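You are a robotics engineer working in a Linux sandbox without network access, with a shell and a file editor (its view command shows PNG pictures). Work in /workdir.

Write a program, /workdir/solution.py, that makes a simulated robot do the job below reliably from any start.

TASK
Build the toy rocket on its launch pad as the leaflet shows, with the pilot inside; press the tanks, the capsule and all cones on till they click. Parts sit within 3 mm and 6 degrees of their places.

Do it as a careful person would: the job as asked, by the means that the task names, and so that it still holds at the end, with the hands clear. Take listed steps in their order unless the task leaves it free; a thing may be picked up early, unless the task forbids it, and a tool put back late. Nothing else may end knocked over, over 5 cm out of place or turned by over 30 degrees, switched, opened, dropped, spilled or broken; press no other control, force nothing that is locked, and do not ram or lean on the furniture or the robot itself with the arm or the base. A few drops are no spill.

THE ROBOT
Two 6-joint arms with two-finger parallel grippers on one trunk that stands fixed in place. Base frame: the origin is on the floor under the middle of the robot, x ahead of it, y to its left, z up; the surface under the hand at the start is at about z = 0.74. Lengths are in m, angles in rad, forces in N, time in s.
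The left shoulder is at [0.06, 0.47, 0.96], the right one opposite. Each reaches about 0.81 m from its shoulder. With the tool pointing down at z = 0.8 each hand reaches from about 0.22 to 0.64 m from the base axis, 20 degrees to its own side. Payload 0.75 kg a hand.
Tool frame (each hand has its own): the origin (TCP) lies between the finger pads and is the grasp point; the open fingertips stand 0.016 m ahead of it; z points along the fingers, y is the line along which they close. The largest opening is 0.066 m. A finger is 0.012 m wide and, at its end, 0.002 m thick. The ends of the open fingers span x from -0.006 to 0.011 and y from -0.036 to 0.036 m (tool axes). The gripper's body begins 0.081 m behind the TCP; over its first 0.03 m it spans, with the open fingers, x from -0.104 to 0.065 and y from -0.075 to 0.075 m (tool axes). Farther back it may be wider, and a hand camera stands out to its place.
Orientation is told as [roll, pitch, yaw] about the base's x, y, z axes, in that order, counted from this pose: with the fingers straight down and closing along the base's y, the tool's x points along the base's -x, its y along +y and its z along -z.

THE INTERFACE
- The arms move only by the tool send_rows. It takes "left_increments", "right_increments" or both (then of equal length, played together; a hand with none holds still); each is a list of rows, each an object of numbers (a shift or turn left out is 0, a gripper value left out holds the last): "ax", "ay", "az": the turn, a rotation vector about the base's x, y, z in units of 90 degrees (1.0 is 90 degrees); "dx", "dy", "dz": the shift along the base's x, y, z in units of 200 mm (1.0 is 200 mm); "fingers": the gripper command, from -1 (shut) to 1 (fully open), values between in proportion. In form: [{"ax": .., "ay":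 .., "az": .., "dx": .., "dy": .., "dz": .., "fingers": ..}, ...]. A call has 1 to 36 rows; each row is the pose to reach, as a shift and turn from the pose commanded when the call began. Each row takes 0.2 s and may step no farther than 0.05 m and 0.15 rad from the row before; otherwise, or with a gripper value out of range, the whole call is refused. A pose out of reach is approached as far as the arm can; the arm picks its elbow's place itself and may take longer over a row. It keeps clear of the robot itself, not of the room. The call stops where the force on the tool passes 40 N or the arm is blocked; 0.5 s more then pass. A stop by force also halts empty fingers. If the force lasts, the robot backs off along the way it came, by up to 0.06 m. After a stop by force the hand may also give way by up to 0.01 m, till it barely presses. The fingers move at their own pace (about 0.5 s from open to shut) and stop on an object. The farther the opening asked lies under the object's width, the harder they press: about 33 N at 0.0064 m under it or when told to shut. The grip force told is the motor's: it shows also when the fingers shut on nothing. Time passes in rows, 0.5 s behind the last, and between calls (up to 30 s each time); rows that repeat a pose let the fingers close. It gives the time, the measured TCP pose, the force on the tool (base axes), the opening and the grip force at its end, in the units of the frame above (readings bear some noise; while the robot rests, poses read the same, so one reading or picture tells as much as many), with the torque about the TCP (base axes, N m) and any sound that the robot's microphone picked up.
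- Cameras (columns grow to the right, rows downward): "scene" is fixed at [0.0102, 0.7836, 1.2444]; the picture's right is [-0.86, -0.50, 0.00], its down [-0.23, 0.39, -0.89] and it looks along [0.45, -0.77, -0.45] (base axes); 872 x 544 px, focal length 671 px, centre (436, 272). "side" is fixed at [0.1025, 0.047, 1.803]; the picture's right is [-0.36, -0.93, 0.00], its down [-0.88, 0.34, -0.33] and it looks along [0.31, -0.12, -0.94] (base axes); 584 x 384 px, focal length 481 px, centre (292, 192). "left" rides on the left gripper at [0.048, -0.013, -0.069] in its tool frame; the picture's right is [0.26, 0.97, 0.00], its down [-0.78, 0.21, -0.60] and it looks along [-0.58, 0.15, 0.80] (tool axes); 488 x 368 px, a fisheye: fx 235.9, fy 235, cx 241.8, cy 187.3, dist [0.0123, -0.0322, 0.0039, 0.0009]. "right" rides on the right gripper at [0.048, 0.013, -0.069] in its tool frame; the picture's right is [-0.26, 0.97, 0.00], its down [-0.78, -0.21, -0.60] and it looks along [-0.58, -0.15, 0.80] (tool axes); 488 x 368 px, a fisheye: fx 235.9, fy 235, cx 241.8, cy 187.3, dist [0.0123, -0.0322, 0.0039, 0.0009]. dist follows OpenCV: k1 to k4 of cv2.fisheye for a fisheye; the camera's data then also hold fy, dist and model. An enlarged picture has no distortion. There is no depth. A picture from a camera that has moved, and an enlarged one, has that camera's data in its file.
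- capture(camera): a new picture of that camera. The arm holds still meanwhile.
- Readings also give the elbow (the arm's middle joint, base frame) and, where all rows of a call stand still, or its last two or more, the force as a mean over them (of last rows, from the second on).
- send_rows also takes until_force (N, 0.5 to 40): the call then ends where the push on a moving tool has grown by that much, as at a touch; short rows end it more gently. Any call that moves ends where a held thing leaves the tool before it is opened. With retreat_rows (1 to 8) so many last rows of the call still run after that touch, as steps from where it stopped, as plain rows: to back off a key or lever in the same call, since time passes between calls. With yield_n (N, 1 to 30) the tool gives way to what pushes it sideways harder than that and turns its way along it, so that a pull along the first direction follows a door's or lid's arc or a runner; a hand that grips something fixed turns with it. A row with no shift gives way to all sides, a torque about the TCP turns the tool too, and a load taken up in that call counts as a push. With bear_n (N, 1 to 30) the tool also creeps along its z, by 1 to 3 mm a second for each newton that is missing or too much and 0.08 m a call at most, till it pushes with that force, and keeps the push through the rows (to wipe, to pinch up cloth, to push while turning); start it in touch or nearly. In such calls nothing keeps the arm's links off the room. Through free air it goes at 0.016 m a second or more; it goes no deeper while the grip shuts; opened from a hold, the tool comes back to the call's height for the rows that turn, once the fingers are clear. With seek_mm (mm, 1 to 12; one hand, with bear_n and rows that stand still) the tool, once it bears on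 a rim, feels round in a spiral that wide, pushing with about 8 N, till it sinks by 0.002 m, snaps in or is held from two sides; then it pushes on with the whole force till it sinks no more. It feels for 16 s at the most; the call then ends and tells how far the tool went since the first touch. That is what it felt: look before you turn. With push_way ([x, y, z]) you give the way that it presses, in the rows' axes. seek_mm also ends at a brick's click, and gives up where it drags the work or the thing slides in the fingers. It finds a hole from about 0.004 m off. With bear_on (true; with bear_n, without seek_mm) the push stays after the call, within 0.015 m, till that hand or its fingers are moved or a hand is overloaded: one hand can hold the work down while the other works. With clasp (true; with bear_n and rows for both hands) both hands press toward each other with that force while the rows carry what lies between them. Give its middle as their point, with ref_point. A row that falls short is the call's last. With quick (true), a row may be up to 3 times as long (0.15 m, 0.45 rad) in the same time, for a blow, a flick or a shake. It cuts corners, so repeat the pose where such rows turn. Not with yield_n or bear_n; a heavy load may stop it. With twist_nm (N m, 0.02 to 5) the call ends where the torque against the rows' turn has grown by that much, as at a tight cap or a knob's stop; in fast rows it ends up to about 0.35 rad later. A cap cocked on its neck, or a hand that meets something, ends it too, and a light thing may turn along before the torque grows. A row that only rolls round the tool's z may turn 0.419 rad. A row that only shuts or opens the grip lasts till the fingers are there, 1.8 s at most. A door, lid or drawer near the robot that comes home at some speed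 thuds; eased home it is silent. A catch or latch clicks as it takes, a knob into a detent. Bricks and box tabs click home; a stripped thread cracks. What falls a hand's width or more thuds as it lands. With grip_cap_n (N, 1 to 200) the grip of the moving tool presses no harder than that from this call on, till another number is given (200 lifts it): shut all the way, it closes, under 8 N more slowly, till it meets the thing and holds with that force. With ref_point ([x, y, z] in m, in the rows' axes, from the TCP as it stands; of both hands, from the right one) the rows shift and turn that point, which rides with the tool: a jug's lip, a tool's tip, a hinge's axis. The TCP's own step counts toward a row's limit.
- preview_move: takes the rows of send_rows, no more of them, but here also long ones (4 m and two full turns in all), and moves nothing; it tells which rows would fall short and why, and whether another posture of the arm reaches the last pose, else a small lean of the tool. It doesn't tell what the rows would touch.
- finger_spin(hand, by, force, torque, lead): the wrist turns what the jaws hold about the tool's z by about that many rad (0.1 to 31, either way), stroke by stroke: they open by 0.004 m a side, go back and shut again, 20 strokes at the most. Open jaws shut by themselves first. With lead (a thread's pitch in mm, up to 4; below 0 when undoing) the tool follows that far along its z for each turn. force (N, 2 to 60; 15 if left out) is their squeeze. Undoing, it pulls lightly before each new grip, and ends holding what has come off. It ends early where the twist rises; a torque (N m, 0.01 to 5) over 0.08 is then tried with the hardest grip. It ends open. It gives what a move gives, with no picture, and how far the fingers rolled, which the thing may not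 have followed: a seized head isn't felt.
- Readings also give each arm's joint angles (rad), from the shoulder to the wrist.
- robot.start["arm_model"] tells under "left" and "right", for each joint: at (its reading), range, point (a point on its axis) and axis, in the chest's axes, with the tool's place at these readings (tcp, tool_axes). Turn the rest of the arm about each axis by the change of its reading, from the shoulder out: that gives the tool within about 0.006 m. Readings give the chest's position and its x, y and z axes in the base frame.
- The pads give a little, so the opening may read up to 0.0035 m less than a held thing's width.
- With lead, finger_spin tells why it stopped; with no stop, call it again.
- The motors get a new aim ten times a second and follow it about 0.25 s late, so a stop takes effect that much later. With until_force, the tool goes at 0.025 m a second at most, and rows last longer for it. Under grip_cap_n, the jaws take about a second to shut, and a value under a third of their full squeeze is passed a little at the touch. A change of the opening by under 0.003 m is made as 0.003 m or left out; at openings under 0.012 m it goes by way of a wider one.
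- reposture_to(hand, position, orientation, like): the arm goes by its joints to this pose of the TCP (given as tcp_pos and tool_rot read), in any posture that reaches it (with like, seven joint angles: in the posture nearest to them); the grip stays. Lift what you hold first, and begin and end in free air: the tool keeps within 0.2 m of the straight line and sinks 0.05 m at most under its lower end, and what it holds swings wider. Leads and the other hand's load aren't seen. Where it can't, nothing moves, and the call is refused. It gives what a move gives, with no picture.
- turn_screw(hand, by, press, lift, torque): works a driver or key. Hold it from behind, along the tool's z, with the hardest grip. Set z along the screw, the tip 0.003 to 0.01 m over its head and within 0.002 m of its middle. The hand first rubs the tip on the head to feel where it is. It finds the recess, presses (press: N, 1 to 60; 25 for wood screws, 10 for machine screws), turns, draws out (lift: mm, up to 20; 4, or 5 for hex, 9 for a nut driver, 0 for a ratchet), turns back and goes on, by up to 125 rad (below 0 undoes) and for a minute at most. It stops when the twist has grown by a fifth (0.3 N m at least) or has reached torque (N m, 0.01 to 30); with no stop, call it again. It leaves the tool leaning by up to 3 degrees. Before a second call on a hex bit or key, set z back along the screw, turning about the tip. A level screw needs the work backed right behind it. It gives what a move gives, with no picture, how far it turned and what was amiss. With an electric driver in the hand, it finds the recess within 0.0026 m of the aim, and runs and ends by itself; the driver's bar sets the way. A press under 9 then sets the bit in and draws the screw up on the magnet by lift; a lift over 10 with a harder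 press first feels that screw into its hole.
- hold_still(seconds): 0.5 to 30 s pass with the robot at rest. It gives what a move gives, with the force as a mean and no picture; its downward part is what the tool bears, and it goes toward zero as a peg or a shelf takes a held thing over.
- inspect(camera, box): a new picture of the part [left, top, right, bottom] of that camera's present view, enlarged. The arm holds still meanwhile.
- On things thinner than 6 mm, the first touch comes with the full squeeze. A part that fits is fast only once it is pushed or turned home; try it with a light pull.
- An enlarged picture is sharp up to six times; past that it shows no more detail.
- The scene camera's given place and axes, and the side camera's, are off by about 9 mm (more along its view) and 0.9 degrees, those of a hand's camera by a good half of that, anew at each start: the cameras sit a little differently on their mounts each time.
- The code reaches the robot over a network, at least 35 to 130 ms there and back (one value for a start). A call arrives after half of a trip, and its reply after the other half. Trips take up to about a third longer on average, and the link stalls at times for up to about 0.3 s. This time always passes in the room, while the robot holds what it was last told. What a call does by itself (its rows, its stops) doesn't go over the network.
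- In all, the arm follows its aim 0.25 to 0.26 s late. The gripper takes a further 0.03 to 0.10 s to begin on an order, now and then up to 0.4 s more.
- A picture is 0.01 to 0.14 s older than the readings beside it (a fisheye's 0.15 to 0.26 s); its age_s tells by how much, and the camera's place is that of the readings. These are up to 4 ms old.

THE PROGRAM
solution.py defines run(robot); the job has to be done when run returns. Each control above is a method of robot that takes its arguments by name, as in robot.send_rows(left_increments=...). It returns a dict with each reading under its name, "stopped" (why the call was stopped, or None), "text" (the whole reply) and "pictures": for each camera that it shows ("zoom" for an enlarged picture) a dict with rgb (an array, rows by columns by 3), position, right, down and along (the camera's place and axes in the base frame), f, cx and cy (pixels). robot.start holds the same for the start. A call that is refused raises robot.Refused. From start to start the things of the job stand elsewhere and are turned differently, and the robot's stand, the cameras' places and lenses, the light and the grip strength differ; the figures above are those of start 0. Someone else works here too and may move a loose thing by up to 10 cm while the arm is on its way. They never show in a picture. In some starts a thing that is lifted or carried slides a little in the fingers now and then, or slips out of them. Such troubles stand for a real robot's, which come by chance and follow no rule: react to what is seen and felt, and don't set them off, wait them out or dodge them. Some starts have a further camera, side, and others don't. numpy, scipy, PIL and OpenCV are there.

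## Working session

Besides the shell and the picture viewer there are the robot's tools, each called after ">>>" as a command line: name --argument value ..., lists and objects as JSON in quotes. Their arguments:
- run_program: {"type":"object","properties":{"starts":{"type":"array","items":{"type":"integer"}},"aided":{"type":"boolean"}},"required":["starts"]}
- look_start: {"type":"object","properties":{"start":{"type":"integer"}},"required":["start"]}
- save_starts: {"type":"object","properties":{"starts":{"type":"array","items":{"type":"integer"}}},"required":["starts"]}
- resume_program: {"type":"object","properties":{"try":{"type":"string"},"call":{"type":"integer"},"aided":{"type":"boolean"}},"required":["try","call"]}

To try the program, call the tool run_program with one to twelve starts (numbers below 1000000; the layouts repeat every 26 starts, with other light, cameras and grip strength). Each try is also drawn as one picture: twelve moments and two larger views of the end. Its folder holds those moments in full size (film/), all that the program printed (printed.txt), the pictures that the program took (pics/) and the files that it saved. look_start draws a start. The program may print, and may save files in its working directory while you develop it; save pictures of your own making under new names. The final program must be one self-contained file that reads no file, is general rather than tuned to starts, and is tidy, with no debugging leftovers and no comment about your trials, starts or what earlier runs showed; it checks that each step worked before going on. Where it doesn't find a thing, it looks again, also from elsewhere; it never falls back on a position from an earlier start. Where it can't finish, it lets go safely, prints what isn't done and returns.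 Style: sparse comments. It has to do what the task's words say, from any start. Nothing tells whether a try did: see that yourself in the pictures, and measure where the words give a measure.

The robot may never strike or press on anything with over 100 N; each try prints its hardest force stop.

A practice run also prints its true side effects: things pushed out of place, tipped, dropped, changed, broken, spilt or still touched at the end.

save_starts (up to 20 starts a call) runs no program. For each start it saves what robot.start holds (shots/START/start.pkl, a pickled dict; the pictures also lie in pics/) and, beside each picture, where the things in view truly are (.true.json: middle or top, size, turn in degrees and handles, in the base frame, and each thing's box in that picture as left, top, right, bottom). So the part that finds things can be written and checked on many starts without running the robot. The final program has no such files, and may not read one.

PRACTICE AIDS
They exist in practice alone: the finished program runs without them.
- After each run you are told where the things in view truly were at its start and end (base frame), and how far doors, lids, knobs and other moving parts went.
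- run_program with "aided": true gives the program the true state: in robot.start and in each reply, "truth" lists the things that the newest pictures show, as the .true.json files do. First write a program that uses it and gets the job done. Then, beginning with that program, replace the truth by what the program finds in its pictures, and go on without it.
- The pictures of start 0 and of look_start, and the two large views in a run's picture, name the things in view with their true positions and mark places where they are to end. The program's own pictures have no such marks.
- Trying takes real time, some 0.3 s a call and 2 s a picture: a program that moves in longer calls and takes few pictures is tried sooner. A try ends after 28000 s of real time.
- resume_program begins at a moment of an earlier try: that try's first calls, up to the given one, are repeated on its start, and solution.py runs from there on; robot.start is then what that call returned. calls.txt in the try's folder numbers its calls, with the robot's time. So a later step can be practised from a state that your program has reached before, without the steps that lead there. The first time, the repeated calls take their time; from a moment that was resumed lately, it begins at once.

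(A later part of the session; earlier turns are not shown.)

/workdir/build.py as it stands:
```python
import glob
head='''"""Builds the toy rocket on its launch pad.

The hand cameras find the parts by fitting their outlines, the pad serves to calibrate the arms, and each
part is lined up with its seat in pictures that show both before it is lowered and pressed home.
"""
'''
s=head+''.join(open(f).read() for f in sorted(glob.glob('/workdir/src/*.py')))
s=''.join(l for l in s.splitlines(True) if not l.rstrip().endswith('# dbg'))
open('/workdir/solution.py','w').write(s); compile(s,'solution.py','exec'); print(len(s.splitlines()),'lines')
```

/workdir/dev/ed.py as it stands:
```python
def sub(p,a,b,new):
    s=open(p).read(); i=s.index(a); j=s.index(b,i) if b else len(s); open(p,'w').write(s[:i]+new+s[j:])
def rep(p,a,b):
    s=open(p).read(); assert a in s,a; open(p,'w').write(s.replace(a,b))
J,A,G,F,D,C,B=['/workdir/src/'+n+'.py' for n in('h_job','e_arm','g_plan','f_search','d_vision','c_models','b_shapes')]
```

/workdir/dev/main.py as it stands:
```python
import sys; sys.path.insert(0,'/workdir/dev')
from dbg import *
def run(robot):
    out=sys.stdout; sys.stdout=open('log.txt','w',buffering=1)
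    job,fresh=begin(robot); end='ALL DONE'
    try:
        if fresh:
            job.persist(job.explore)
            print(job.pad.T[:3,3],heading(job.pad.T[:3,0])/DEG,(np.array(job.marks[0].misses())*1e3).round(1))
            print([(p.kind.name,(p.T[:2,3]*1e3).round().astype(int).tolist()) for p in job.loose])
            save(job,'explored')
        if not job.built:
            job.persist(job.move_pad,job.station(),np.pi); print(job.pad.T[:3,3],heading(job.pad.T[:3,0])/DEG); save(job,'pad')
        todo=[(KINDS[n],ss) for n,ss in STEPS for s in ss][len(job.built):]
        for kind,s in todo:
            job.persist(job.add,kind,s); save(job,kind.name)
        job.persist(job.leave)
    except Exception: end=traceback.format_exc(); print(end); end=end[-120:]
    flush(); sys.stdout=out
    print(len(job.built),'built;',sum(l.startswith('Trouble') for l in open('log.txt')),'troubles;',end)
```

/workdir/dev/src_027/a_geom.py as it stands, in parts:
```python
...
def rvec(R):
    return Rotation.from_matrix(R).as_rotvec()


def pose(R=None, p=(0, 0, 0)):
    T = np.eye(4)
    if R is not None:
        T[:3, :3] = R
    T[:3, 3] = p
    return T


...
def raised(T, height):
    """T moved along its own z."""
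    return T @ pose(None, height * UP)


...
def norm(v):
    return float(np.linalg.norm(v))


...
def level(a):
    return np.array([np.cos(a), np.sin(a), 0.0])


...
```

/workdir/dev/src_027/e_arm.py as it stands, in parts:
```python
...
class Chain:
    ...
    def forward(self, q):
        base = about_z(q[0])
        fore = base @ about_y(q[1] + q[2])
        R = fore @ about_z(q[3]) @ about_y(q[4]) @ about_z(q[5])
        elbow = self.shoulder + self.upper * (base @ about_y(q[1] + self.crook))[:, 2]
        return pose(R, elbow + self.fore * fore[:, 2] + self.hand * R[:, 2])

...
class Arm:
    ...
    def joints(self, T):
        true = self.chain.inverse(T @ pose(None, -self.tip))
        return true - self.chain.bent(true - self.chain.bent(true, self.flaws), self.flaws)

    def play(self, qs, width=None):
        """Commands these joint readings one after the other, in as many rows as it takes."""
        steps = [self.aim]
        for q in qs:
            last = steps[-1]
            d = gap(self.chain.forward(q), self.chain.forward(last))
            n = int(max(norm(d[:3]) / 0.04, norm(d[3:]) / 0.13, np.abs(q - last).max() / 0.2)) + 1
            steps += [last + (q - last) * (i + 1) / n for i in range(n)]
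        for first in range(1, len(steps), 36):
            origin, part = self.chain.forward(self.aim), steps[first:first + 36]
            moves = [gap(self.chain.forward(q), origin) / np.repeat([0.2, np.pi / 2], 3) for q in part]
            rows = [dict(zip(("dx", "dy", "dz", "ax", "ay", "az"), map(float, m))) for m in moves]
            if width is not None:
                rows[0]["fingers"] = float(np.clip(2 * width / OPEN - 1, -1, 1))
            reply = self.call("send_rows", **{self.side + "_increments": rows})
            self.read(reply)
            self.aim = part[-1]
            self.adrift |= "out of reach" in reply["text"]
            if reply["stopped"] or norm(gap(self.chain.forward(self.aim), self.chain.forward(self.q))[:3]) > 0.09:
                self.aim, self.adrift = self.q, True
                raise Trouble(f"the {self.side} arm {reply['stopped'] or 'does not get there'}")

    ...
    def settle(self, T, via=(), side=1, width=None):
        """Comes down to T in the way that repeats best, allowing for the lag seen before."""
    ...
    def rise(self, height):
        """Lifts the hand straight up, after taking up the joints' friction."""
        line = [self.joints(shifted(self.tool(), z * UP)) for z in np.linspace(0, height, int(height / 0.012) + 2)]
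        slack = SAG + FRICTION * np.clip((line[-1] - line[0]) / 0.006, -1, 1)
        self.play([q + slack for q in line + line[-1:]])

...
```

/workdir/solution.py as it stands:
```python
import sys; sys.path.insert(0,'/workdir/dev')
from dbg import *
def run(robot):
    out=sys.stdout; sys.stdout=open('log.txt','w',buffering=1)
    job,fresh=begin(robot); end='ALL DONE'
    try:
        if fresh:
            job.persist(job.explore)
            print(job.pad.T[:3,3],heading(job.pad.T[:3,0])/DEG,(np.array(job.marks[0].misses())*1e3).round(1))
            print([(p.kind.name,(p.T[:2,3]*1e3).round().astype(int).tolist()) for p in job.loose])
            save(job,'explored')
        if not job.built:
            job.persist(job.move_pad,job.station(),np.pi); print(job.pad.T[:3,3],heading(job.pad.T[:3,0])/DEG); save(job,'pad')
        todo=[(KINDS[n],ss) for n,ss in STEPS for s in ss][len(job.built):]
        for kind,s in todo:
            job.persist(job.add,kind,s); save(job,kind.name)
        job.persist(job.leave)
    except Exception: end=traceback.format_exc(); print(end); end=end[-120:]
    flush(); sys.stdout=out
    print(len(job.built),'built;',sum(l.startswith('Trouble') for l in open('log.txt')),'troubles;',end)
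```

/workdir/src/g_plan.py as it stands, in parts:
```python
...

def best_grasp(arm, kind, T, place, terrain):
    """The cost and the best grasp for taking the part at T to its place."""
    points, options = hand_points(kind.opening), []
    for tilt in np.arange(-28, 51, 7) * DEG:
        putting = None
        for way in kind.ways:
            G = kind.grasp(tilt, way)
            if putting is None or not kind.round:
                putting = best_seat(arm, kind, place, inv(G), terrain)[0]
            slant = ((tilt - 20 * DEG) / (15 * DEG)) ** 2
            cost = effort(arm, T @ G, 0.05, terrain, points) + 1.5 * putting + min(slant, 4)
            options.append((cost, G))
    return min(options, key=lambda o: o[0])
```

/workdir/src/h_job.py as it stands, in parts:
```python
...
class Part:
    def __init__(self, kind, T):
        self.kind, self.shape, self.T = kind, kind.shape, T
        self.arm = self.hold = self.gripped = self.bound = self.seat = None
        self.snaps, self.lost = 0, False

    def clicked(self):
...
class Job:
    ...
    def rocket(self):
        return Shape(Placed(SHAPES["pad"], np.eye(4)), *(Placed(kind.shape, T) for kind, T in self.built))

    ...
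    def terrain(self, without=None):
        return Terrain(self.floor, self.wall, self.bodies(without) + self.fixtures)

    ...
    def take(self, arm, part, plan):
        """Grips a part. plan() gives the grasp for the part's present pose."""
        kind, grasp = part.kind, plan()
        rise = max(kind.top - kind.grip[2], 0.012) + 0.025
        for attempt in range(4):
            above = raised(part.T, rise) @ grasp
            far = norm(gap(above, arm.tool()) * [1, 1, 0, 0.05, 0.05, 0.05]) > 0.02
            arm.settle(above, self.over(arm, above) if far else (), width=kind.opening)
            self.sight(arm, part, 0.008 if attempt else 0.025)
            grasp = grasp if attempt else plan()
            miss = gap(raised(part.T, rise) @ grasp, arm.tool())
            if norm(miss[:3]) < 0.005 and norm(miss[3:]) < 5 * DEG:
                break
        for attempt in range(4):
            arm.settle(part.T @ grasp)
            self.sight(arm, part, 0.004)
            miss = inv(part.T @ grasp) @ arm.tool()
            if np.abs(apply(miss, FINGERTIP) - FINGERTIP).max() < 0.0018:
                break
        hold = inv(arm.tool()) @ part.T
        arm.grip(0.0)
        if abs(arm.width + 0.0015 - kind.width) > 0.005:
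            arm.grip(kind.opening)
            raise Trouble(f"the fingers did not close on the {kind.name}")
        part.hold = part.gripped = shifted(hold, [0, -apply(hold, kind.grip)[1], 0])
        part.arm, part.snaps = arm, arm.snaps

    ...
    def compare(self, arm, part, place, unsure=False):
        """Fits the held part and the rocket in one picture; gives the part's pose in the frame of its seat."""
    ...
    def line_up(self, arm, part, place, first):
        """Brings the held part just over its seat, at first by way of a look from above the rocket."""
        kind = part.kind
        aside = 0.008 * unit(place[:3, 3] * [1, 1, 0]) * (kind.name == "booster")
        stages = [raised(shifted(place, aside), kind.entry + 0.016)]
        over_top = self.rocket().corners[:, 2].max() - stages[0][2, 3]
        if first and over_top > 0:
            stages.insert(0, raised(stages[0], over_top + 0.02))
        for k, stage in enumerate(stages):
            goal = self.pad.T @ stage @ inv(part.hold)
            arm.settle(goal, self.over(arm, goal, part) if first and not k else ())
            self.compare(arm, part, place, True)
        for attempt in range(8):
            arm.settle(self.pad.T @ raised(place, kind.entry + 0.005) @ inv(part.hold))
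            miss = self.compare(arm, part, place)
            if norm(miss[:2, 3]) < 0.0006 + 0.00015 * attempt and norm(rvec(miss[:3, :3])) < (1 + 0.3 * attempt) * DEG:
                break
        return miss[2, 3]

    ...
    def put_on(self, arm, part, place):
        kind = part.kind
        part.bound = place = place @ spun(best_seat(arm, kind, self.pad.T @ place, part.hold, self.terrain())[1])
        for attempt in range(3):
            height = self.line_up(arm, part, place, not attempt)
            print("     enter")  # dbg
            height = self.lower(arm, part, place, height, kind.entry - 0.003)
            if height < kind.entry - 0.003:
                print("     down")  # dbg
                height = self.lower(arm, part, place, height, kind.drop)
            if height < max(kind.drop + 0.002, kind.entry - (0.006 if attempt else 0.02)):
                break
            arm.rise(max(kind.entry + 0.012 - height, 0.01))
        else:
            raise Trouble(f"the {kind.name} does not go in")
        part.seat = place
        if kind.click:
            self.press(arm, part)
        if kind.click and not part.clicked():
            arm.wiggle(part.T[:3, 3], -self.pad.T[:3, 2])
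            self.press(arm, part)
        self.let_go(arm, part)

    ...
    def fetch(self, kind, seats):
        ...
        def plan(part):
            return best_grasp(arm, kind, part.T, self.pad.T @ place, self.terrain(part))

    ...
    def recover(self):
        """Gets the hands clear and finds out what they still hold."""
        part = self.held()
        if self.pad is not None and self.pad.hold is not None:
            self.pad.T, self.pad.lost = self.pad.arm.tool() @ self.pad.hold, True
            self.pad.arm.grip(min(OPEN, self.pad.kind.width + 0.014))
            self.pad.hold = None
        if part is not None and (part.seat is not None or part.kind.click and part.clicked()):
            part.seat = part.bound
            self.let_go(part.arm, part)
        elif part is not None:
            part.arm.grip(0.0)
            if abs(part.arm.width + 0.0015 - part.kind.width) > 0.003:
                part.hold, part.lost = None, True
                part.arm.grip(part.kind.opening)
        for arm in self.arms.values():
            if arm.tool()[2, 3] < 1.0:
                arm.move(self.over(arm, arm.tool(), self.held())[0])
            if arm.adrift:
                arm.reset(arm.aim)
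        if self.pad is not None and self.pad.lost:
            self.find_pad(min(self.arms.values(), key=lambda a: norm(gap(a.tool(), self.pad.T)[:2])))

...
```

```bash
cd /workdir/dev && cat > /tmp/e8.py <<'EOF'
from ed import *
rep(A,'''            if reply["stopped"] or norm(gap(self.chain.forward(self.aim), self.chain.forward(self.q))[:3]) > 0.09:
''','''            behind = gap(self.chain.forward(self.aim), self.chain.forward(self.q))
            if reply["stopped"] or norm(behind[:3]) > 0.09 or norm(behind[3:]) > 0.4:
''')
rep(G,'''def best_grasp(arm, kind, T, place, terrain):
    """The cost and the best grasp for taking the part at T to its place."""''','''def best_grasp(arm, kind, T, place, terrain, failed=()):
    """The cost and the best grasp for taking the part at T to its place, if possible unlike those that failed."""''')
rep(G,'''+ min(slant, 4)
''','''+ min(slant, 4)
            cost += 2 * sum(norm(gap(G, other)[3:]) < 0.2 for other in failed)
''')
rep(J,"        self.snaps, self.lost = 0, False\n","        self.snaps, self.misses, self.grasps, self.lost = 0, 0, [], False\n")
rep(J,'''        for attempt in range(4):
            arm.settle(part.T @ grasp)''','''        part.grasps.append(grasp)
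        for attempt in range(4):
            arm.settle(part.T @ grasp)''')
rep(J,"self.pad.T @ place, self.terrain(part))","self.pad.T @ place, self.terrain(part), part.grasps)")
rep(J,"if abs(arm.width + 0.0015 - kind.width) > 0.005:","if abs(arm.width + 0.0015 - kind.width) > min(0.005, kind.width / 2):")
rep(J,'''            if abs(part.arm.width + 0.0015 - part.kind.width) > 0.003:
''','''            if part.arm.width < 0.001:
''')
rep(J,'''        for attempt in range(8):
            arm.settle(self.pad.T @ raised(place, kind.entry + 0.005) @ inv(part.hold))
            miss = self.compare(arm, part, place)
            if norm(miss[:2, 3]) < 0.0006 + 0.00015 * attempt and norm(rvec(miss[:3, :3])) < (1 + 0.3 * attempt) * DEG:
                break
''','''        place = place @ pose(None, 0.0009 * level(2.4 * part.misses) * (part.misses > 1))
        for attempt in range(8):
            arm.settle(self.pad.T @ raised(place, kind.entry + 0.005) @ inv(part.hold))
            miss = self.compare(arm, part, place)
            if norm(miss[:2, 3]) < 0.0006 + 0.00015 * attempt and norm(rvec(miss[:3, :3])) < (1 + 0.3 * attempt) * DEG:
                break
''')
rep(J,'''"""Brings the held part just over its seat, at first by way of a look from above the rocket."""''','''"""Brings the held part just over its seat; after repeated misses it aims a little to one side or another."""''')
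rep(J,'''            arm.rise(max(kind.entry + 0.012 - height, 0.01))
''','''            arm.rise(max(kind.entry + 0.012 - height, 0.01))
            part.misses += 1
''')
EOF
PYTHONPATH=. python /tmp/e8.py; cd ..; cat >> dev/main.py <<'EOF'
_bg=vis.best_grasp
def bg(arm,kind,T,place,terrain,failed=()):
    c,G=_bg(arm,kind,T,place,terrain,failed)
    if c>12 or G[2,0]>0: print(f'     plan {kind.name} {c:.1f} tilt {-np.arcsin(G[2,0])/DEG:.0f} q {(arm.joints(T@G)/DEG).round()}')
    return c,G
vis.best_grasp=bg
EOF
python build.py; cp dev/main.py solution.py
```

```text
1804 lines
```

>>> run_program --starts '[17,13,23,25,0,9,27,32,34,37]'

```text
start 17: the program ran to its end; ended at 532 s after 272 calls; force stops 0; side effects: none; picture: runs/029_start17/film.png
truly, at the start (base frame, m): launch pad middle [0.483, -0.036, 0.768], turned -88.0 degrees; engine bell middle [0.327, 0.402, 0.754], turned 114.0 degrees; tail section middle [0.354, 0.253, 0.773], turned -95.0 degrees; rocket fin middle [0.357, -0.257, 0.777], turned -88.0 degrees; rocket fin middle [0.362, -0.377, 0.777], turned -88.0 degrees; rocket fin middle [0.409, -0.255, 0.777], turned -88.0 degrees; rocket fin middle [0.414, -0.375, 0.777], turned -88.0 degrees; side booster middle [0.535, -0.211, 0.805], turned -88.0 degrees; side booster middle [0.543, -0.411, 0.805], turned -88.0 degrees; booster yoke middle [0.497, -0.313, 0.763], turned -88.0 degrees; toy pilot middle [0.406, 0.158, 0.762], turned -83.0 degrees; fuel tank middle [0.346, 0.165, 0.774], turned -95.0 degrees; booster cone middle [0.305, -0.361, 0.758], turned 161.0 degrees; booster cone middle [0.41, -0.459, 0.759], turned -166.0 degrees; oxygen tank middle [0.501, 0.365, 0.767], turned 83.0 degrees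; adapter cone middle [0.438, 0.245, 0.761], turned -95.0 degrees
truly, at the end (base frame, m): launch pad middle [0.379, -0.018, 0.768], turned 151.0 degrees; engine bell middle [0.379, -0.018, 0.766], turned 112.0 degrees; tail section middle [0.379, -0.018, 0.803], turned 151.0 degrees; rocket fin middle [0.342, -0.028, 0.788], turned -164.0 degrees; rocket fin middle [0.371, -0.34, 0.771], turned 95.0 degrees; rocket fin middle [0.369, 0.019, 0.788], turned 106.0 degrees; rocket fin middle [0.416, -0.008, 0.788], turned 16.0 degrees; side booster middle [0.54, -0.211, 0.805], turned -88.0 degrees; side booster middle [0.548, -0.411, 0.805], turned -88.0 degrees; booster yoke middle [0.502, -0.313, 0.763], turned -88.0 degrees; toy pilot middle [0.406, 0.158, 0.762], turned -83.0 degrees; fuel tank middle [0.346, 0.165, 0.774], turned -95.0 degrees; booster cone middle [0.308, -0.361, 0.758], turned 161.0 degrees; booster cone middle [0.414, -0.459, 0.759], turned -168.0 degrees; oxygen tank middle [0.501, 0.365, 0.767], turned 83.0 degrees; adapter cone middle [0.438, 0.245, 0.761], turned -95.0 degrees
5 built; 6 troubles; e 211, in sight
    raise Trouble(f"the {part.kind.name} is not where it was")
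vis.Trouble: the fin is not where it was

start 13: the program ran to its end; ended at 872 s after 510 calls; force stops 0; side effects: none; picture: runs/029_start13/film.png
truly, at the start (base frame, m): launch pad middle [0.46, -0.025, 0.768], turned -82.0 degrees; engine bell middle [0.377, 0.404, 0.754], turned 134.0 degrees; tail section middle [0.368, 0.255, 0.773], turned -100.0 degrees; rocket fin middle [0.381, -0.218, 0.777], turned -96.0 degrees; rocket fin middle [0.369, -0.338, 0.777], turned -96.0 degrees; rocket fin middle [0.433, -0.224, 0.777], turned -96.0 degrees; rocket fin middle [0.42, -0.343, 0.777], turned -96.0 degrees; side booster middle [0.564, -0.199, 0.805], turned -96.0 degrees; side booster middle [0.543, -0.398, 0.805], turned -96.0 degrees; booster yoke middle [0.512, -0.294, 0.763], turned -96.0 degrees; toy pilot middle [0.508, 0.265, 0.762], turned 39.0 degrees; fuel tank middle [0.353, 0.169, 0.774], turned -100.0 degrees; booster cone middle [0.369, -0.399, 0.761], turned -117.0 degrees; booster cone middle [0.31, -0.411, 0.758], turned -22.0 degrees; oxygen tank middle [0.499, 0.363, 0.767], turned 38.0 degrees; adapter cone middle [0.546, 0.143, 0.761], turned 165.0 degrees
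truly, at the end (base frame, m): launch pad middle [0.397, -0.039, 0.768], turned 137.0 degrees; engine bell middle [0.397, -0.039, 0.766], turned 134.0 degrees; tail section middle [0.397, -0.039, 0.803], turned 138.0 degrees; rocket fin middle [0.398, -0.077, 0.788], turned -87.0 degrees; rocket fin middle [0.359, -0.041, 0.788], turned -177.0 degrees; rocket fin middle [0.435, -0.038, 0.788], turned 3.0 degrees; rocket fin middle [0.395, -0.001, 0.788], turned 93.0 degrees; side booster middle [0.427, -0.067, 0.815], turned -33.0 degrees; side booster middle [0.367, -0.011, 0.815], turned -3.0 degrees; booster yoke middle [0.397, -0.039, 0.863], turned -42.0 degrees; toy pilot middle [0.397, -0.039, 0.948], turned 57.0 degrees; fuel tank middle [0.397, -0.039, 0.848], turned -171.0 degrees; booster cone middle [0.427, -0.067, 0.881], turned -144.0 degrees; booster cone middle [0.367, -0.011, 0.881], turned 161.0 degrees; oxygen tank middle [0.397, -0.039, 0.887], turned -63.0 degrees; adapter cone middle [0.397, -0.039, 0.913], turned 124.0 degrees
17 built; 0 troubles; ALL DONE

start 23: the program ran to its end; ended at 1046 s after 588 calls; force stops 0; side effects: rocket yoke on the floor; picture: runs/029_start23/film.png
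truly, at the start (base frame, m): launch pad middle [0.581, 0.101, 0.768], turned -101.0 degrees; engine bell middle [0.529, 0.549, 0.756], turned 93.0 degrees; tail section middle [0.468, 0.415, 0.773], turned -90.0 degrees; rocket fin middle [0.46, -0.126, 0.777], turned -89.0 degrees; rocket fin middle [0.463, -0.246, 0.777], turned -89.0 degrees; rocket fin middle [0.512, -0.125, 0.777], turned -89.0 degrees; rocket fin middle [0.515, -0.245, 0.777], turned -89.0 degrees; side booster middle [0.64, -0.084, 0.805], turned -89.0 degrees; side booster middle [0.644, -0.284, 0.805], turned -89.0 degrees; booster yoke middle [0.6, -0.185, 0.763], turned -89.0 degrees; toy pilot middle [0.635, 0.396, 0.762], turned 2.0 degrees; fuel tank middle [0.468, 0.327, 0.774], turned -90.0 degrees; booster cone middle [0.501, -0.307, 0.761], turned -108.0 degrees; booster cone middle [0.578, -0.285, 0.761], turned -89.0 degrees; oxygen tank middle [0.641, 0.544, 0.767], turned 30.0 degrees; adapter cone middle [0.593, 0.454, 0.761], turned 27.0 degrees
truly, at the end (base frame, m): launch pad middle [0.434, 0.05, 0.768], turned 149.0 degrees; engine bell middle [0.433, 0.05, 0.766], turned -148.0 degrees; tail section middle [0.434, 0.05, 0.803], turned 149.0 degrees; rocket fin middle [0.471, 0.059, 0.788], turned 14.0 degrees; rocket fin middle [0.443, 0.013, 0.788], turned -75.0 degrees; rocket fin middle [0.425, 0.087, 0.788], turned 104.0 degrees; rocket fin middle [0.397, 0.042, 0.788], turned -169.0 degrees; side booster middle [0.399, 0.071, 0.815], turned -89.0 degrees; side booster middle [0.469, 0.029, 0.815], turned 1.0 degrees; booster yoke middle [-0.152, -0.571, 0.003], turned 139.0 degrees; toy pilot middle [0.635, 0.396, 0.762], turned 2.0 degrees; fuel tank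 middle [0.434, 0.05, 0.848], turned -166.0 degrees; booster cone middle [0.503, -0.307, 0.761], turned -108.0 degrees; booster cone middle [0.58, -0.286, 0.761], turned -89.0 degrees; oxygen tank middle [0.641, 0.544, 0.767], turned 30.0 degrees; adapter cone middle [0.593, 0.454, 0.761], turned 27.0 degrees
9 built; 7 troubles; dir/src/h_job.py", line 461, in fetch
    raise Trouble(f"no {kind.name} is in sight")
vis.Trouble: no yoke is in sight

start 25: the program ran to its end; ended at 1002 s after 577 calls; force stops 0; side effects: none; picture: runs/029_start25/film.png
truly, at the start (base frame, m): launch pad middle [0.573, 0.097, 0.768], turned -53.0 degrees; engine bell middle [0.454, 0.5, 0.756], turned 158.0 degrees; tail section middle [0.486, 0.415, 0.773], turned -98.0 degrees; rocket fin middle [0.465, -0.112, 0.777], turned -88.0 degrees; rocket fin middle [0.469, -0.232, 0.777], turned -88.0 degrees; rocket fin middle [0.517, -0.11, 0.777], turned -88.0 degrees; rocket fin middle [0.521, -0.23, 0.777], turned -88.0 degrees; side booster middle [0.644, -0.068, 0.805], turned -88.0 degrees; side booster middle [0.65, -0.268, 0.805], turned -88.0 degrees; booster yoke middle [0.605, -0.169, 0.763], turned -88.0 degrees; toy pilot middle [0.626, 0.437, 0.762], turned 154.0 degrees; fuel tank middle [0.474, 0.328, 0.774], turned -98.0 degrees; booster cone middle [0.626, -0.315, 0.758], turned -4.0 degrees; booster cone middle [0.467, -0.306, 0.761], turned -176.0 degrees; oxygen tank middle [0.604, 0.549, 0.765], turned -167.0 degrees; adapter cone middle [0.569, 0.404, 0.761], turned -98.0 degrees
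truly, at the end (base frame, m): launch pad middle [0.431, 0.057, 0.768], turned 149.0 degrees; engine bell middle [0.43, 0.057, 0.766], turned -124.0 degrees; tail section middle [0.43, 0.057, 0.803], turned -30.0 degrees; rocket fin middle [0.42, 0.093, 0.788], turned 105.0 degrees; rocket fin middle [0.44, 0.02, 0.788], turned -73.0 degrees; rocket fin middle [0.467, 0.067, 0.788], turned 15.0 degrees; rocket fin middle [0.393, 0.048, 0.788], turned -170.0 degrees; side booster middle [0.395, 0.077, 0.815], turned -84.0 degrees; side booster middle [0.466, 0.036, 0.815], turned -43.0 degrees; booster yoke middle [0.183, -0.099, 0.049], turned 34.0 degrees; toy pilot middle [0.626, 0.437, 0.762], turned 154.0 degrees; fuel tank middle [0.43, 0.057, 0.848], turned -157.0 degrees; booster cone middle [0.628, -0.316, 0.758], turned -9.0 degrees; booster cone middle [0.472, -0.307, 0.761], turned -176.0 degrees; oxygen tank middle [0.604, 0.549, 0.765], turned -167.0 degrees; adapter cone middle [0.569, 0.404, 0.761], turned -98.0 degrees
9 built; 9 troubles; dir/src/h_job.py", line 461, in fetch
    raise Trouble(f"no {kind.name} is in sight")
vis.Trouble: no yoke is in sight

start 0: the program ran to its end; ended at 980 s after 563 calls; force stops 0; side effects: none; picture: runs/029_start0/film.png
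truly, at the start (base frame, m): launch pad middle [0.454, -0.064, 0.768], turned -80.0 degrees; engine bell middle [0.379, 0.411, 0.754], turned 82.0 degrees; tail section middle [0.361, 0.303, 0.773], turned -5.0 degrees; rocket fin middle [0.37, -0.288, 0.777], turned -78.0 degrees; rocket fin middle [0.395, -0.405, 0.777], turned -78.0 degrees; rocket fin middle [0.421, -0.277, 0.777], turned -78.0 degrees; rocket fin middle [0.446, -0.394, 0.777], turned -78.0 degrees; side booster middle [0.538, -0.212, 0.805], turned -78.0 degrees; side booster middle [0.58, -0.408, 0.805], turned -78.0 degrees; booster yoke middle [0.518, -0.319, 0.763], turned -78.0 degrees; toy pilot middle [0.526, 0.288, 0.762], turned -69.0 degrees; fuel tank middle [0.368, 0.177, 0.774], turned -90.0 degrees; booster cone middle [0.473, -0.226, 0.761], turned -78.0 degrees; booster cone middle [0.309, -0.259, 0.758], turned -41.0 degrees; oxygen tank middle [0.577, 0.384, 0.767], turned -15.0 degrees; adapter cone middle [0.452, 0.265, 0.761], turned -90.0 degrees
truly, at the end (base frame, m): launch pad middle [0.367, -0.019, 0.768], turned 151.0 degrees; engine bell middle [0.368, -0.019, 0.766], turned 129.0 degrees; tail section middle [0.367, -0.019, 0.803], turned -119.0 degrees; rocket fin middle [0.404, -0.008, 0.788], turned 16.0 degrees; rocket fin middle [0.376, -0.056, 0.788], turned -78.0 degrees; rocket fin middle [0.357, 0.018, 0.788], turned 106.0 degrees; rocket fin middle [0.33, -0.029, 0.788], turned -164.0 degrees; side booster middle [0.403, -0.038, 0.815], turned -71.0 degrees; side booster middle [0.331, 0.001, 0.815], turned -16.0 degrees; booster yoke middle [0.367, -0.019, 0.863], turned -29.0 degrees; toy pilot middle [0.367, -0.02, 0.948], turned -148.0 degrees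; fuel tank middle [0.367, -0.019, 0.848], turned -135.0 degrees; booster cone middle [0.403, -0.038, 0.881], turned -52.0 degrees; booster cone middle [0.331, 0.001, 0.881], turned 156.0 degrees; oxygen tank middle [0.367, -0.019, 0.887], turned -45.0 degrees; adapter cone middle [0.367, -0.019, 0.913], turned 178.0 degrees
17 built; 0 troubles; ALL DONE

start 9: the program ran to its end; ended at 967 s after 549 calls; force stops 0; side effects: none; picture: runs/029_start9/film.png
truly, at the start (base frame, m): launch pad middle [0.545, -0.036, 0.768], turned -103.0 degrees; engine bell middle [0.61, 0.412, 0.754], turned 67.0 degrees; tail section middle [0.434, 0.235, 0.773], turned -78.0 degrees; rocket fin middle [0.432, -0.256, 0.777], turned -85.0 degrees; rocket fin middle [0.442, -0.376, 0.777], turned -85.0 degrees; rocket fin middle [0.484, -0.252, 0.777], turned -85.0 degrees; rocket fin middle [0.494, -0.372, 0.777], turned -85.0 degrees; side booster middle [0.609, -0.203, 0.805], turned -85.0 degrees; side booster middle [0.625, -0.403, 0.805], turned -85.0 degrees; booster yoke middle [0.575, -0.307, 0.763], turned -85.0 degrees; toy pilot middle [0.615, 0.307, 0.762], turned -84.0 degrees; fuel tank middle [0.452, 0.149, 0.774], turned -78.0 degrees; booster cone middle [0.543, -0.209, 0.761], turned -85.0 degrees; booster cone middle [0.548, -0.393, 0.761], turned 162.0 degrees; oxygen tank middle [0.363, 0.301, 0.766], turned -80.0 degrees; adapter cone middle [0.516, 0.253, 0.761], turned -78.0 degrees
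truly, at the end (base frame, m): launch pad middle [0.387, -0.016, 0.768], turned 148.0 degrees; engine bell middle [0.387, -0.016, 0.766], turned 146.0 degrees; tail section middle [0.387, -0.017, 0.803], turned 148.0 degrees; rocket fin middle [0.424, -0.008, 0.788], turned 13.0 degrees; rocket fin middle [0.395, -0.054, 0.788], turned -77.0 degrees; rocket fin middle [0.378, 0.021, 0.788], turned 103.0 degrees; rocket fin middle [0.35, -0.025, 0.788], turned -167.0 degrees; side booster middle [0.352, 0.006, 0.815], turned -71.0 degrees; side booster middle [0.422, -0.038, 0.815], turned -27.0 degrees; booster yoke middle [0.387, -0.016, 0.863], turned -32.0 degrees; toy pilot middle [0.386, -0.017, 0.948], turned -157.0 degrees; fuel tank middle [0.387, -0.017, 0.848], turned -61.0 degrees; booster cone middle [0.422, -0.038, 0.881], turned -102.0 degrees; booster cone middle [0.352, 0.006, 0.881], turned -64.0 degrees; oxygen tank middle [0.387, -0.017, 0.887], turned 9.0 degrees; adapter cone middle [0.387, -0.017, 0.913], turned -65.0 degrees
17 built; 0 troubles; ALL DONE

start 27: the program ran to its end; ended at 238 s after 147 calls; force stops 0; side effects: none; picture: runs/029_start27/film.png
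truly, at the start (base frame, m): launch pad middle [0.605, 0.034, 0.768], turned -82.0 degrees; engine bell middle [0.655, 0.422, 0.756], turned -158.0 degrees; tail section middle [0.46, 0.292, 0.773], turned -82.0 degrees; rocket fin middle [0.466, -0.18, 0.777], turned -95.0 degrees; rocket fin middle [0.455, -0.3, 0.777], turned -95.0 degrees; rocket fin middle [0.517, -0.185, 0.777], turned -95.0 degrees; rocket fin middle [0.507, -0.304, 0.777], turned -95.0 degrees; side booster middle [0.648, -0.157, 0.805], turned -95.0 degrees; side booster middle [0.631, -0.357, 0.805], turned -95.0 degrees; booster yoke middle [0.598, -0.253, 0.763], turned -95.0 degrees; toy pilot middle [0.559, 0.366, 0.762], turned 41.0 degrees; fuel tank middle [0.472, 0.205, 0.774], turned -82.0 degrees; booster cone middle [0.582, -0.152, 0.761], turned -95.0 degrees; booster cone middle [0.463, -0.411, 0.755], turned -149.0 degrees; oxygen tank middle [0.537, 0.43, 0.767], turned 41.0 degrees; adapter cone middle [0.543, 0.303, 0.761], turned -82.0 degrees
truly, at the end (base frame, m): launch pad middle [0.611, 0.03, 0.768], turned -83.0 degrees; engine bell middle [0.655, 0.422, 0.756], turned -158.0 degrees; tail section middle [0.46, 0.292, 0.773], turned -82.0 degrees; rocket fin middle [0.466, -0.18, 0.777], turned -95.0 degrees; rocket fin middle [0.455, -0.3, 0.777], turned -95.0 degrees; rocket fin middle [0.517, -0.185, 0.777], turned -95.0 degrees; rocket fin middle [0.507, -0.304, 0.777], turned -95.0 degrees; side booster middle [0.648, -0.157, 0.805], turned -95.0 degrees; side booster middle [0.631, -0.357, 0.805], turned -95.0 degrees; booster yoke middle [0.598, -0.253, 0.763], turned -95.0 degrees; toy pilot middle [0.559, 0.366, 0.762], turned 41.0 degrees; fuel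 tank middle [0.472, 0.205, 0.774], turned -82.0 degrees; booster cone middle [0.582, -0.152, 0.761], turned -95.0 degrees; booster cone middle [0.463, -0.411, 0.755], turned -149.0 degrees; oxygen tank middle [0.537, 0.43, 0.767], turned 41.0 degrees; adapter cone middle [0.543, 0.303, 0.761], turned -82.0 degrees
0 built; 6 troubles; ke
    raise Trouble(f"the fingers did not close on the {kind.name}")
vis.Trouble: the fingers did not close on the pad

start 32: the program ran to its end; ended at 1077 s after 612 calls; force stops 0; side effects: none; picture: runs/029_start32/film.png
truly, at the start (base frame, m): launch pad middle [0.556, 0.002, 0.768], turned -111.0 degrees; engine bell middle [0.6, 0.367, 0.756], turned 103.0 degrees; tail section middle [0.399, 0.321, 0.773], turned 170.0 degrees; rocket fin middle [0.406, -0.25, 0.777], turned -88.0 degrees; rocket fin middle [0.411, -0.37, 0.777], turned -88.0 degrees; rocket fin middle [0.458, -0.248, 0.777], turned -88.0 degrees; rocket fin middle [0.463, -0.368, 0.777], turned -88.0 degrees; side booster middle [0.584, -0.204, 0.805], turned -88.0 degrees; side booster middle [0.593, -0.404, 0.805], turned -88.0 degrees; booster yoke middle [0.546, -0.306, 0.763], turned -88.0 degrees; toy pilot middle [0.58, 0.286, 0.762], turned 129.0 degrees; fuel tank middle [0.418, 0.177, 0.774], turned -90.0 degrees; booster cone middle [0.518, -0.207, 0.761], turned -88.0 degrees; booster cone middle [0.502, -0.44, 0.761], turned -159.0 degrees; oxygen tank middle [0.462, 0.413, 0.765], turned 70.0 degrees; adapter cone middle [0.518, 0.32, 0.761], turned -74.0 degrees
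truly, at the end (base frame, m): launch pad middle [0.39, -0.012, 0.768], turned 148.0 degrees; engine bell middle [0.39, -0.012, 0.766], turned 172.0 degrees; tail section middle [0.39, -0.012, 0.803], turned 58.0 degrees; rocket fin middle [0.428, -0.004, 0.788], turned 13.0 degrees; rocket fin middle [0.399, -0.049, 0.788], turned -77.0 degrees; rocket fin middle [0.382, 0.025, 0.788], turned 103.0 degrees; rocket fin middle [0.353, -0.021, 0.788], turned -167.0 degrees; side booster middle [0.425, -0.034, 0.815], turned -59.0 degrees; side booster middle [0.356, 0.01, 0.815], turned 15.0 degrees; booster yoke middle [0.39, -0.012, 0.863], turned -32.0 degrees; toy pilot middle [0.391, -0.011, 0.948], turned 128.0 degrees; fuel tank middle [0.39, -0.012, 0.848], turned -62.0 degrees; booster cone middle [0.425, -0.034, 0.881], turned -73.0 degrees; booster cone middle [0.356, 0.01, 0.881], turned -112.0 degrees; oxygen tank middle [0.39, -0.012, 0.887], turned -24.0 degrees; adapter cone middle [0.39, -0.012, 0.913], turned -76.0 degrees
17 built; 1 troubles; ALL DONE

start 34: the program ran to its end; ended at 1071 s after 603 calls; force stops 0; side effects: none; picture: runs/029_start34/film.png
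truly, at the start (base frame, m): launch pad middle [0.524, 0.008, 0.768], turned -94.0 degrees; engine bell middle [0.472, 0.45, 0.756], turned 12.0 degrees; tail section middle [0.464, 0.32, 0.773], turned -98.0 degrees; rocket fin middle [0.464, -0.184, 0.777], turned -90.0 degrees; rocket fin middle [0.464, -0.304, 0.777], turned -90.0 degrees; rocket fin middle [0.516, -0.184, 0.777], turned -90.0 degrees; rocket fin middle [0.516, -0.304, 0.777], turned -90.0 degrees; side booster middle [0.644, -0.146, 0.805], turned -90.0 degrees; side booster middle [0.644, -0.346, 0.805], turned -90.0 degrees; booster yoke middle [0.602, -0.246, 0.763], turned -90.0 degrees; toy pilot middle [0.6, 0.21, 0.762], turned 176.0 degrees; fuel tank middle [0.453, 0.233, 0.774], turned -98.0 degrees; booster cone middle [0.408, -0.243, 0.758], turned -154.0 degrees; booster cone middle [0.43, -0.325, 0.761], turned 80.0 degrees; oxygen tank middle [0.613, 0.403, 0.767], turned 4.0 degrees; adapter cone middle [0.548, 0.309, 0.761], turned -98.0 degrees
truly, at the end (base frame, m): launch pad middle [0.429, -0.011, 0.768], turned 144.0 degrees; engine bell middle [0.43, -0.011, 0.766], turned 84.0 degrees; tail section middle [0.429, -0.012, 0.803], turned -36.0 degrees; rocket fin middle [0.467, -0.005, 0.788], turned 9.0 degrees; rocket fin middle [0.435, -0.049, 0.788], turned -81.0 degrees; rocket fin middle [0.423, 0.026, 0.788], turned 99.0 degrees; rocket fin middle [0.392, -0.017, 0.788], turned -171.0 degrees; side booster middle [0.396, 0.013, 0.815], turned -94.0 degrees; side booster middle [0.462, -0.035, 0.815], turned -53.0 degrees; booster yoke middle [0.429, -0.012, 0.863], turned -36.0 degrees; toy pilot middle [0.429, -0.012, 0.948], turned 114.0 degrees; fuel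 tank middle [0.429, -0.012, 0.848], turned -164.0 degrees; booster cone middle [0.462, -0.035, 0.881], turned 91.0 degrees; booster cone middle [0.396, 0.013, 0.881], turned 14.0 degrees; oxygen tank middle [0.429, -0.012, 0.887], turned -47.0 degrees; adapter cone middle [0.429, -0.012, 0.913], turned -179.0 degrees
17 built; 0 troubles; ALL DONE

start 37: the program ran to its end; ended at 1026 s after 586 calls; force stops 0; side effects: none; picture: runs/029_start37/film.png
truly, at the start (base frame, m): launch pad middle [0.369, -0.041, 0.768], turned -108.0 degrees; engine bell middle [0.519, 0.317, 0.756], turned -115.0 degrees; tail section middle [0.318, 0.215, 0.773], turned -90.0 degrees; rocket fin middle [0.321, -0.324, 0.777], turned -99.0 degrees; rocket fin middle [0.302, -0.442, 0.777], turned -99.0 degrees; rocket fin middle [0.372, -0.332, 0.777], turned -99.0 degrees; rocket fin middle [0.353, -0.45, 0.777], turned -99.0 degrees; side booster middle [0.505, -0.314, 0.805], turned -99.0 degrees; side booster middle [0.473, -0.512, 0.805], turned -99.0 degrees; booster yoke middle [0.447, -0.406, 0.763], turned -99.0 degrees; toy pilot middle [0.465, 0.237, 0.762], turned -111.0 degrees; fuel tank middle [0.318, 0.127, 0.774], turned -90.0 degrees; booster cone middle [0.27, -0.49, 0.761], turned 137.0 degrees; booster cone middle [0.345, -0.507, 0.761], turned 126.0 degrees; oxygen tank middle [0.426, 0.361, 0.765], turned 169.0 degrees; adapter cone middle [0.402, 0.215, 0.761], turned -90.0 degrees
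truly, at the end (base frame, m): launch pad middle [0.355, -0.047, 0.768], turned 149.0 degrees; engine bell middle [0.355, -0.047, 0.766], turned -41.0 degrees; tail section middle [0.355, -0.047, 0.803], turned 149.0 degrees; rocket fin middle [0.346, -0.01, 0.788], turned 104.0 degrees; rocket fin middle [0.365, -0.084, 0.788], turned -76.0 degrees; rocket fin middle [0.392, -0.037, 0.788], turned 14.0 degrees; rocket fin middle [0.318, -0.057, 0.788], turned -166.0 degrees; side booster middle [0.32, -0.026, 0.815], turned -128.0 degrees; side booster middle [0.39, -0.068, 0.815], turned 36.0 degrees; booster yoke middle [0.355, -0.047, 0.863], turned -31.0 degrees; toy pilot middle [0.355, -0.047, 0.948], turned -94.0 degrees; fuel tank middle [0.355, -0.047, 0.848], turned -44.0 degrees; booster cone middle [0.32, -0.026, 0.881], turned 63.0 degrees; booster cone middle [0.39, -0.068, 0.881], turned -143.0 degrees; oxygen tank middle [0.355, -0.047, 0.887], turned 51.0 degrees; adapter cone middle [0.355, -0.047, 0.913], turned -14.0 degrees
17 built; 0 troubles; ALL DONE
```

```bash
cd /workdir; ls; ls runs | tail -15; wc -l src/*.py dev/*.py | tail -50
```

```text
__pycache__
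build.py
dev
last.sh
mont.py
ov.py
pics
runs
shots
solution.py
src
start0
t_reach.py
t_top.py
truth.py
v
028_start18
028_start19
028_start20
028_start21
028_start22
029_start0
029_start13
029_start17
029_start23
029_start25
029_start27
029_start32
029_start34
029_start37
029_start9
   189 src/f_search.py
   140 src/g_plan.py
   571 src/h_job.py
    72 dev/dbg.py
     5 dev/ed.py
    70 dev/kin.py
    26 dev/main.py
    10 dev/main_tour.py
   100 dev/pmodels.py
    25 dev/t_bench.py
    17 dev/t_bench2.py
    27 dev/t_bench3.py
    17 dev/t_bias.py
     7 dev/t_big.py
    23 dev/t_cal.py
    19 dev/t_cap.py
    15 dev/t_chk.py
    25 dev/t_climb.py
    13 dev/t_err.py
    14 dev/t_fin.py
    32 dev/t_fin2.py
    34 dev/t_fing.py
    12 dev/t_fing2.py
     7 dev/t_kin.py
    16 dev/t_lag.py
    15 dev/t_low.py
    16 dev/t_mos.py
    23 dev/t_mos2.py
    11 dev/t_near.py
     9 dev/t_near2.py
    22 dev/t_pad.py
    20 dev/t_pilot2.py
    18 dev/t_pink.py
     8 dev/t_q.py
    30 dev/t_s2.py
    31 dev/t_s3.py
    10 dev/t_s4.py
    28 dev/t_s5.py
    27 dev/t_search.py
    27 dev/t_shape.py
    22 dev/t_sight.py
    33 dev/t_slide.py
     5 dev/t_spot.py
    18 dev/t_stiff.py
    18 dev/t_tip.py
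    15 dev/t_top2.py
    14 dev/t_x.py
    18 dev/vis.py
    15 dev/wrap.py
  2847 total
```

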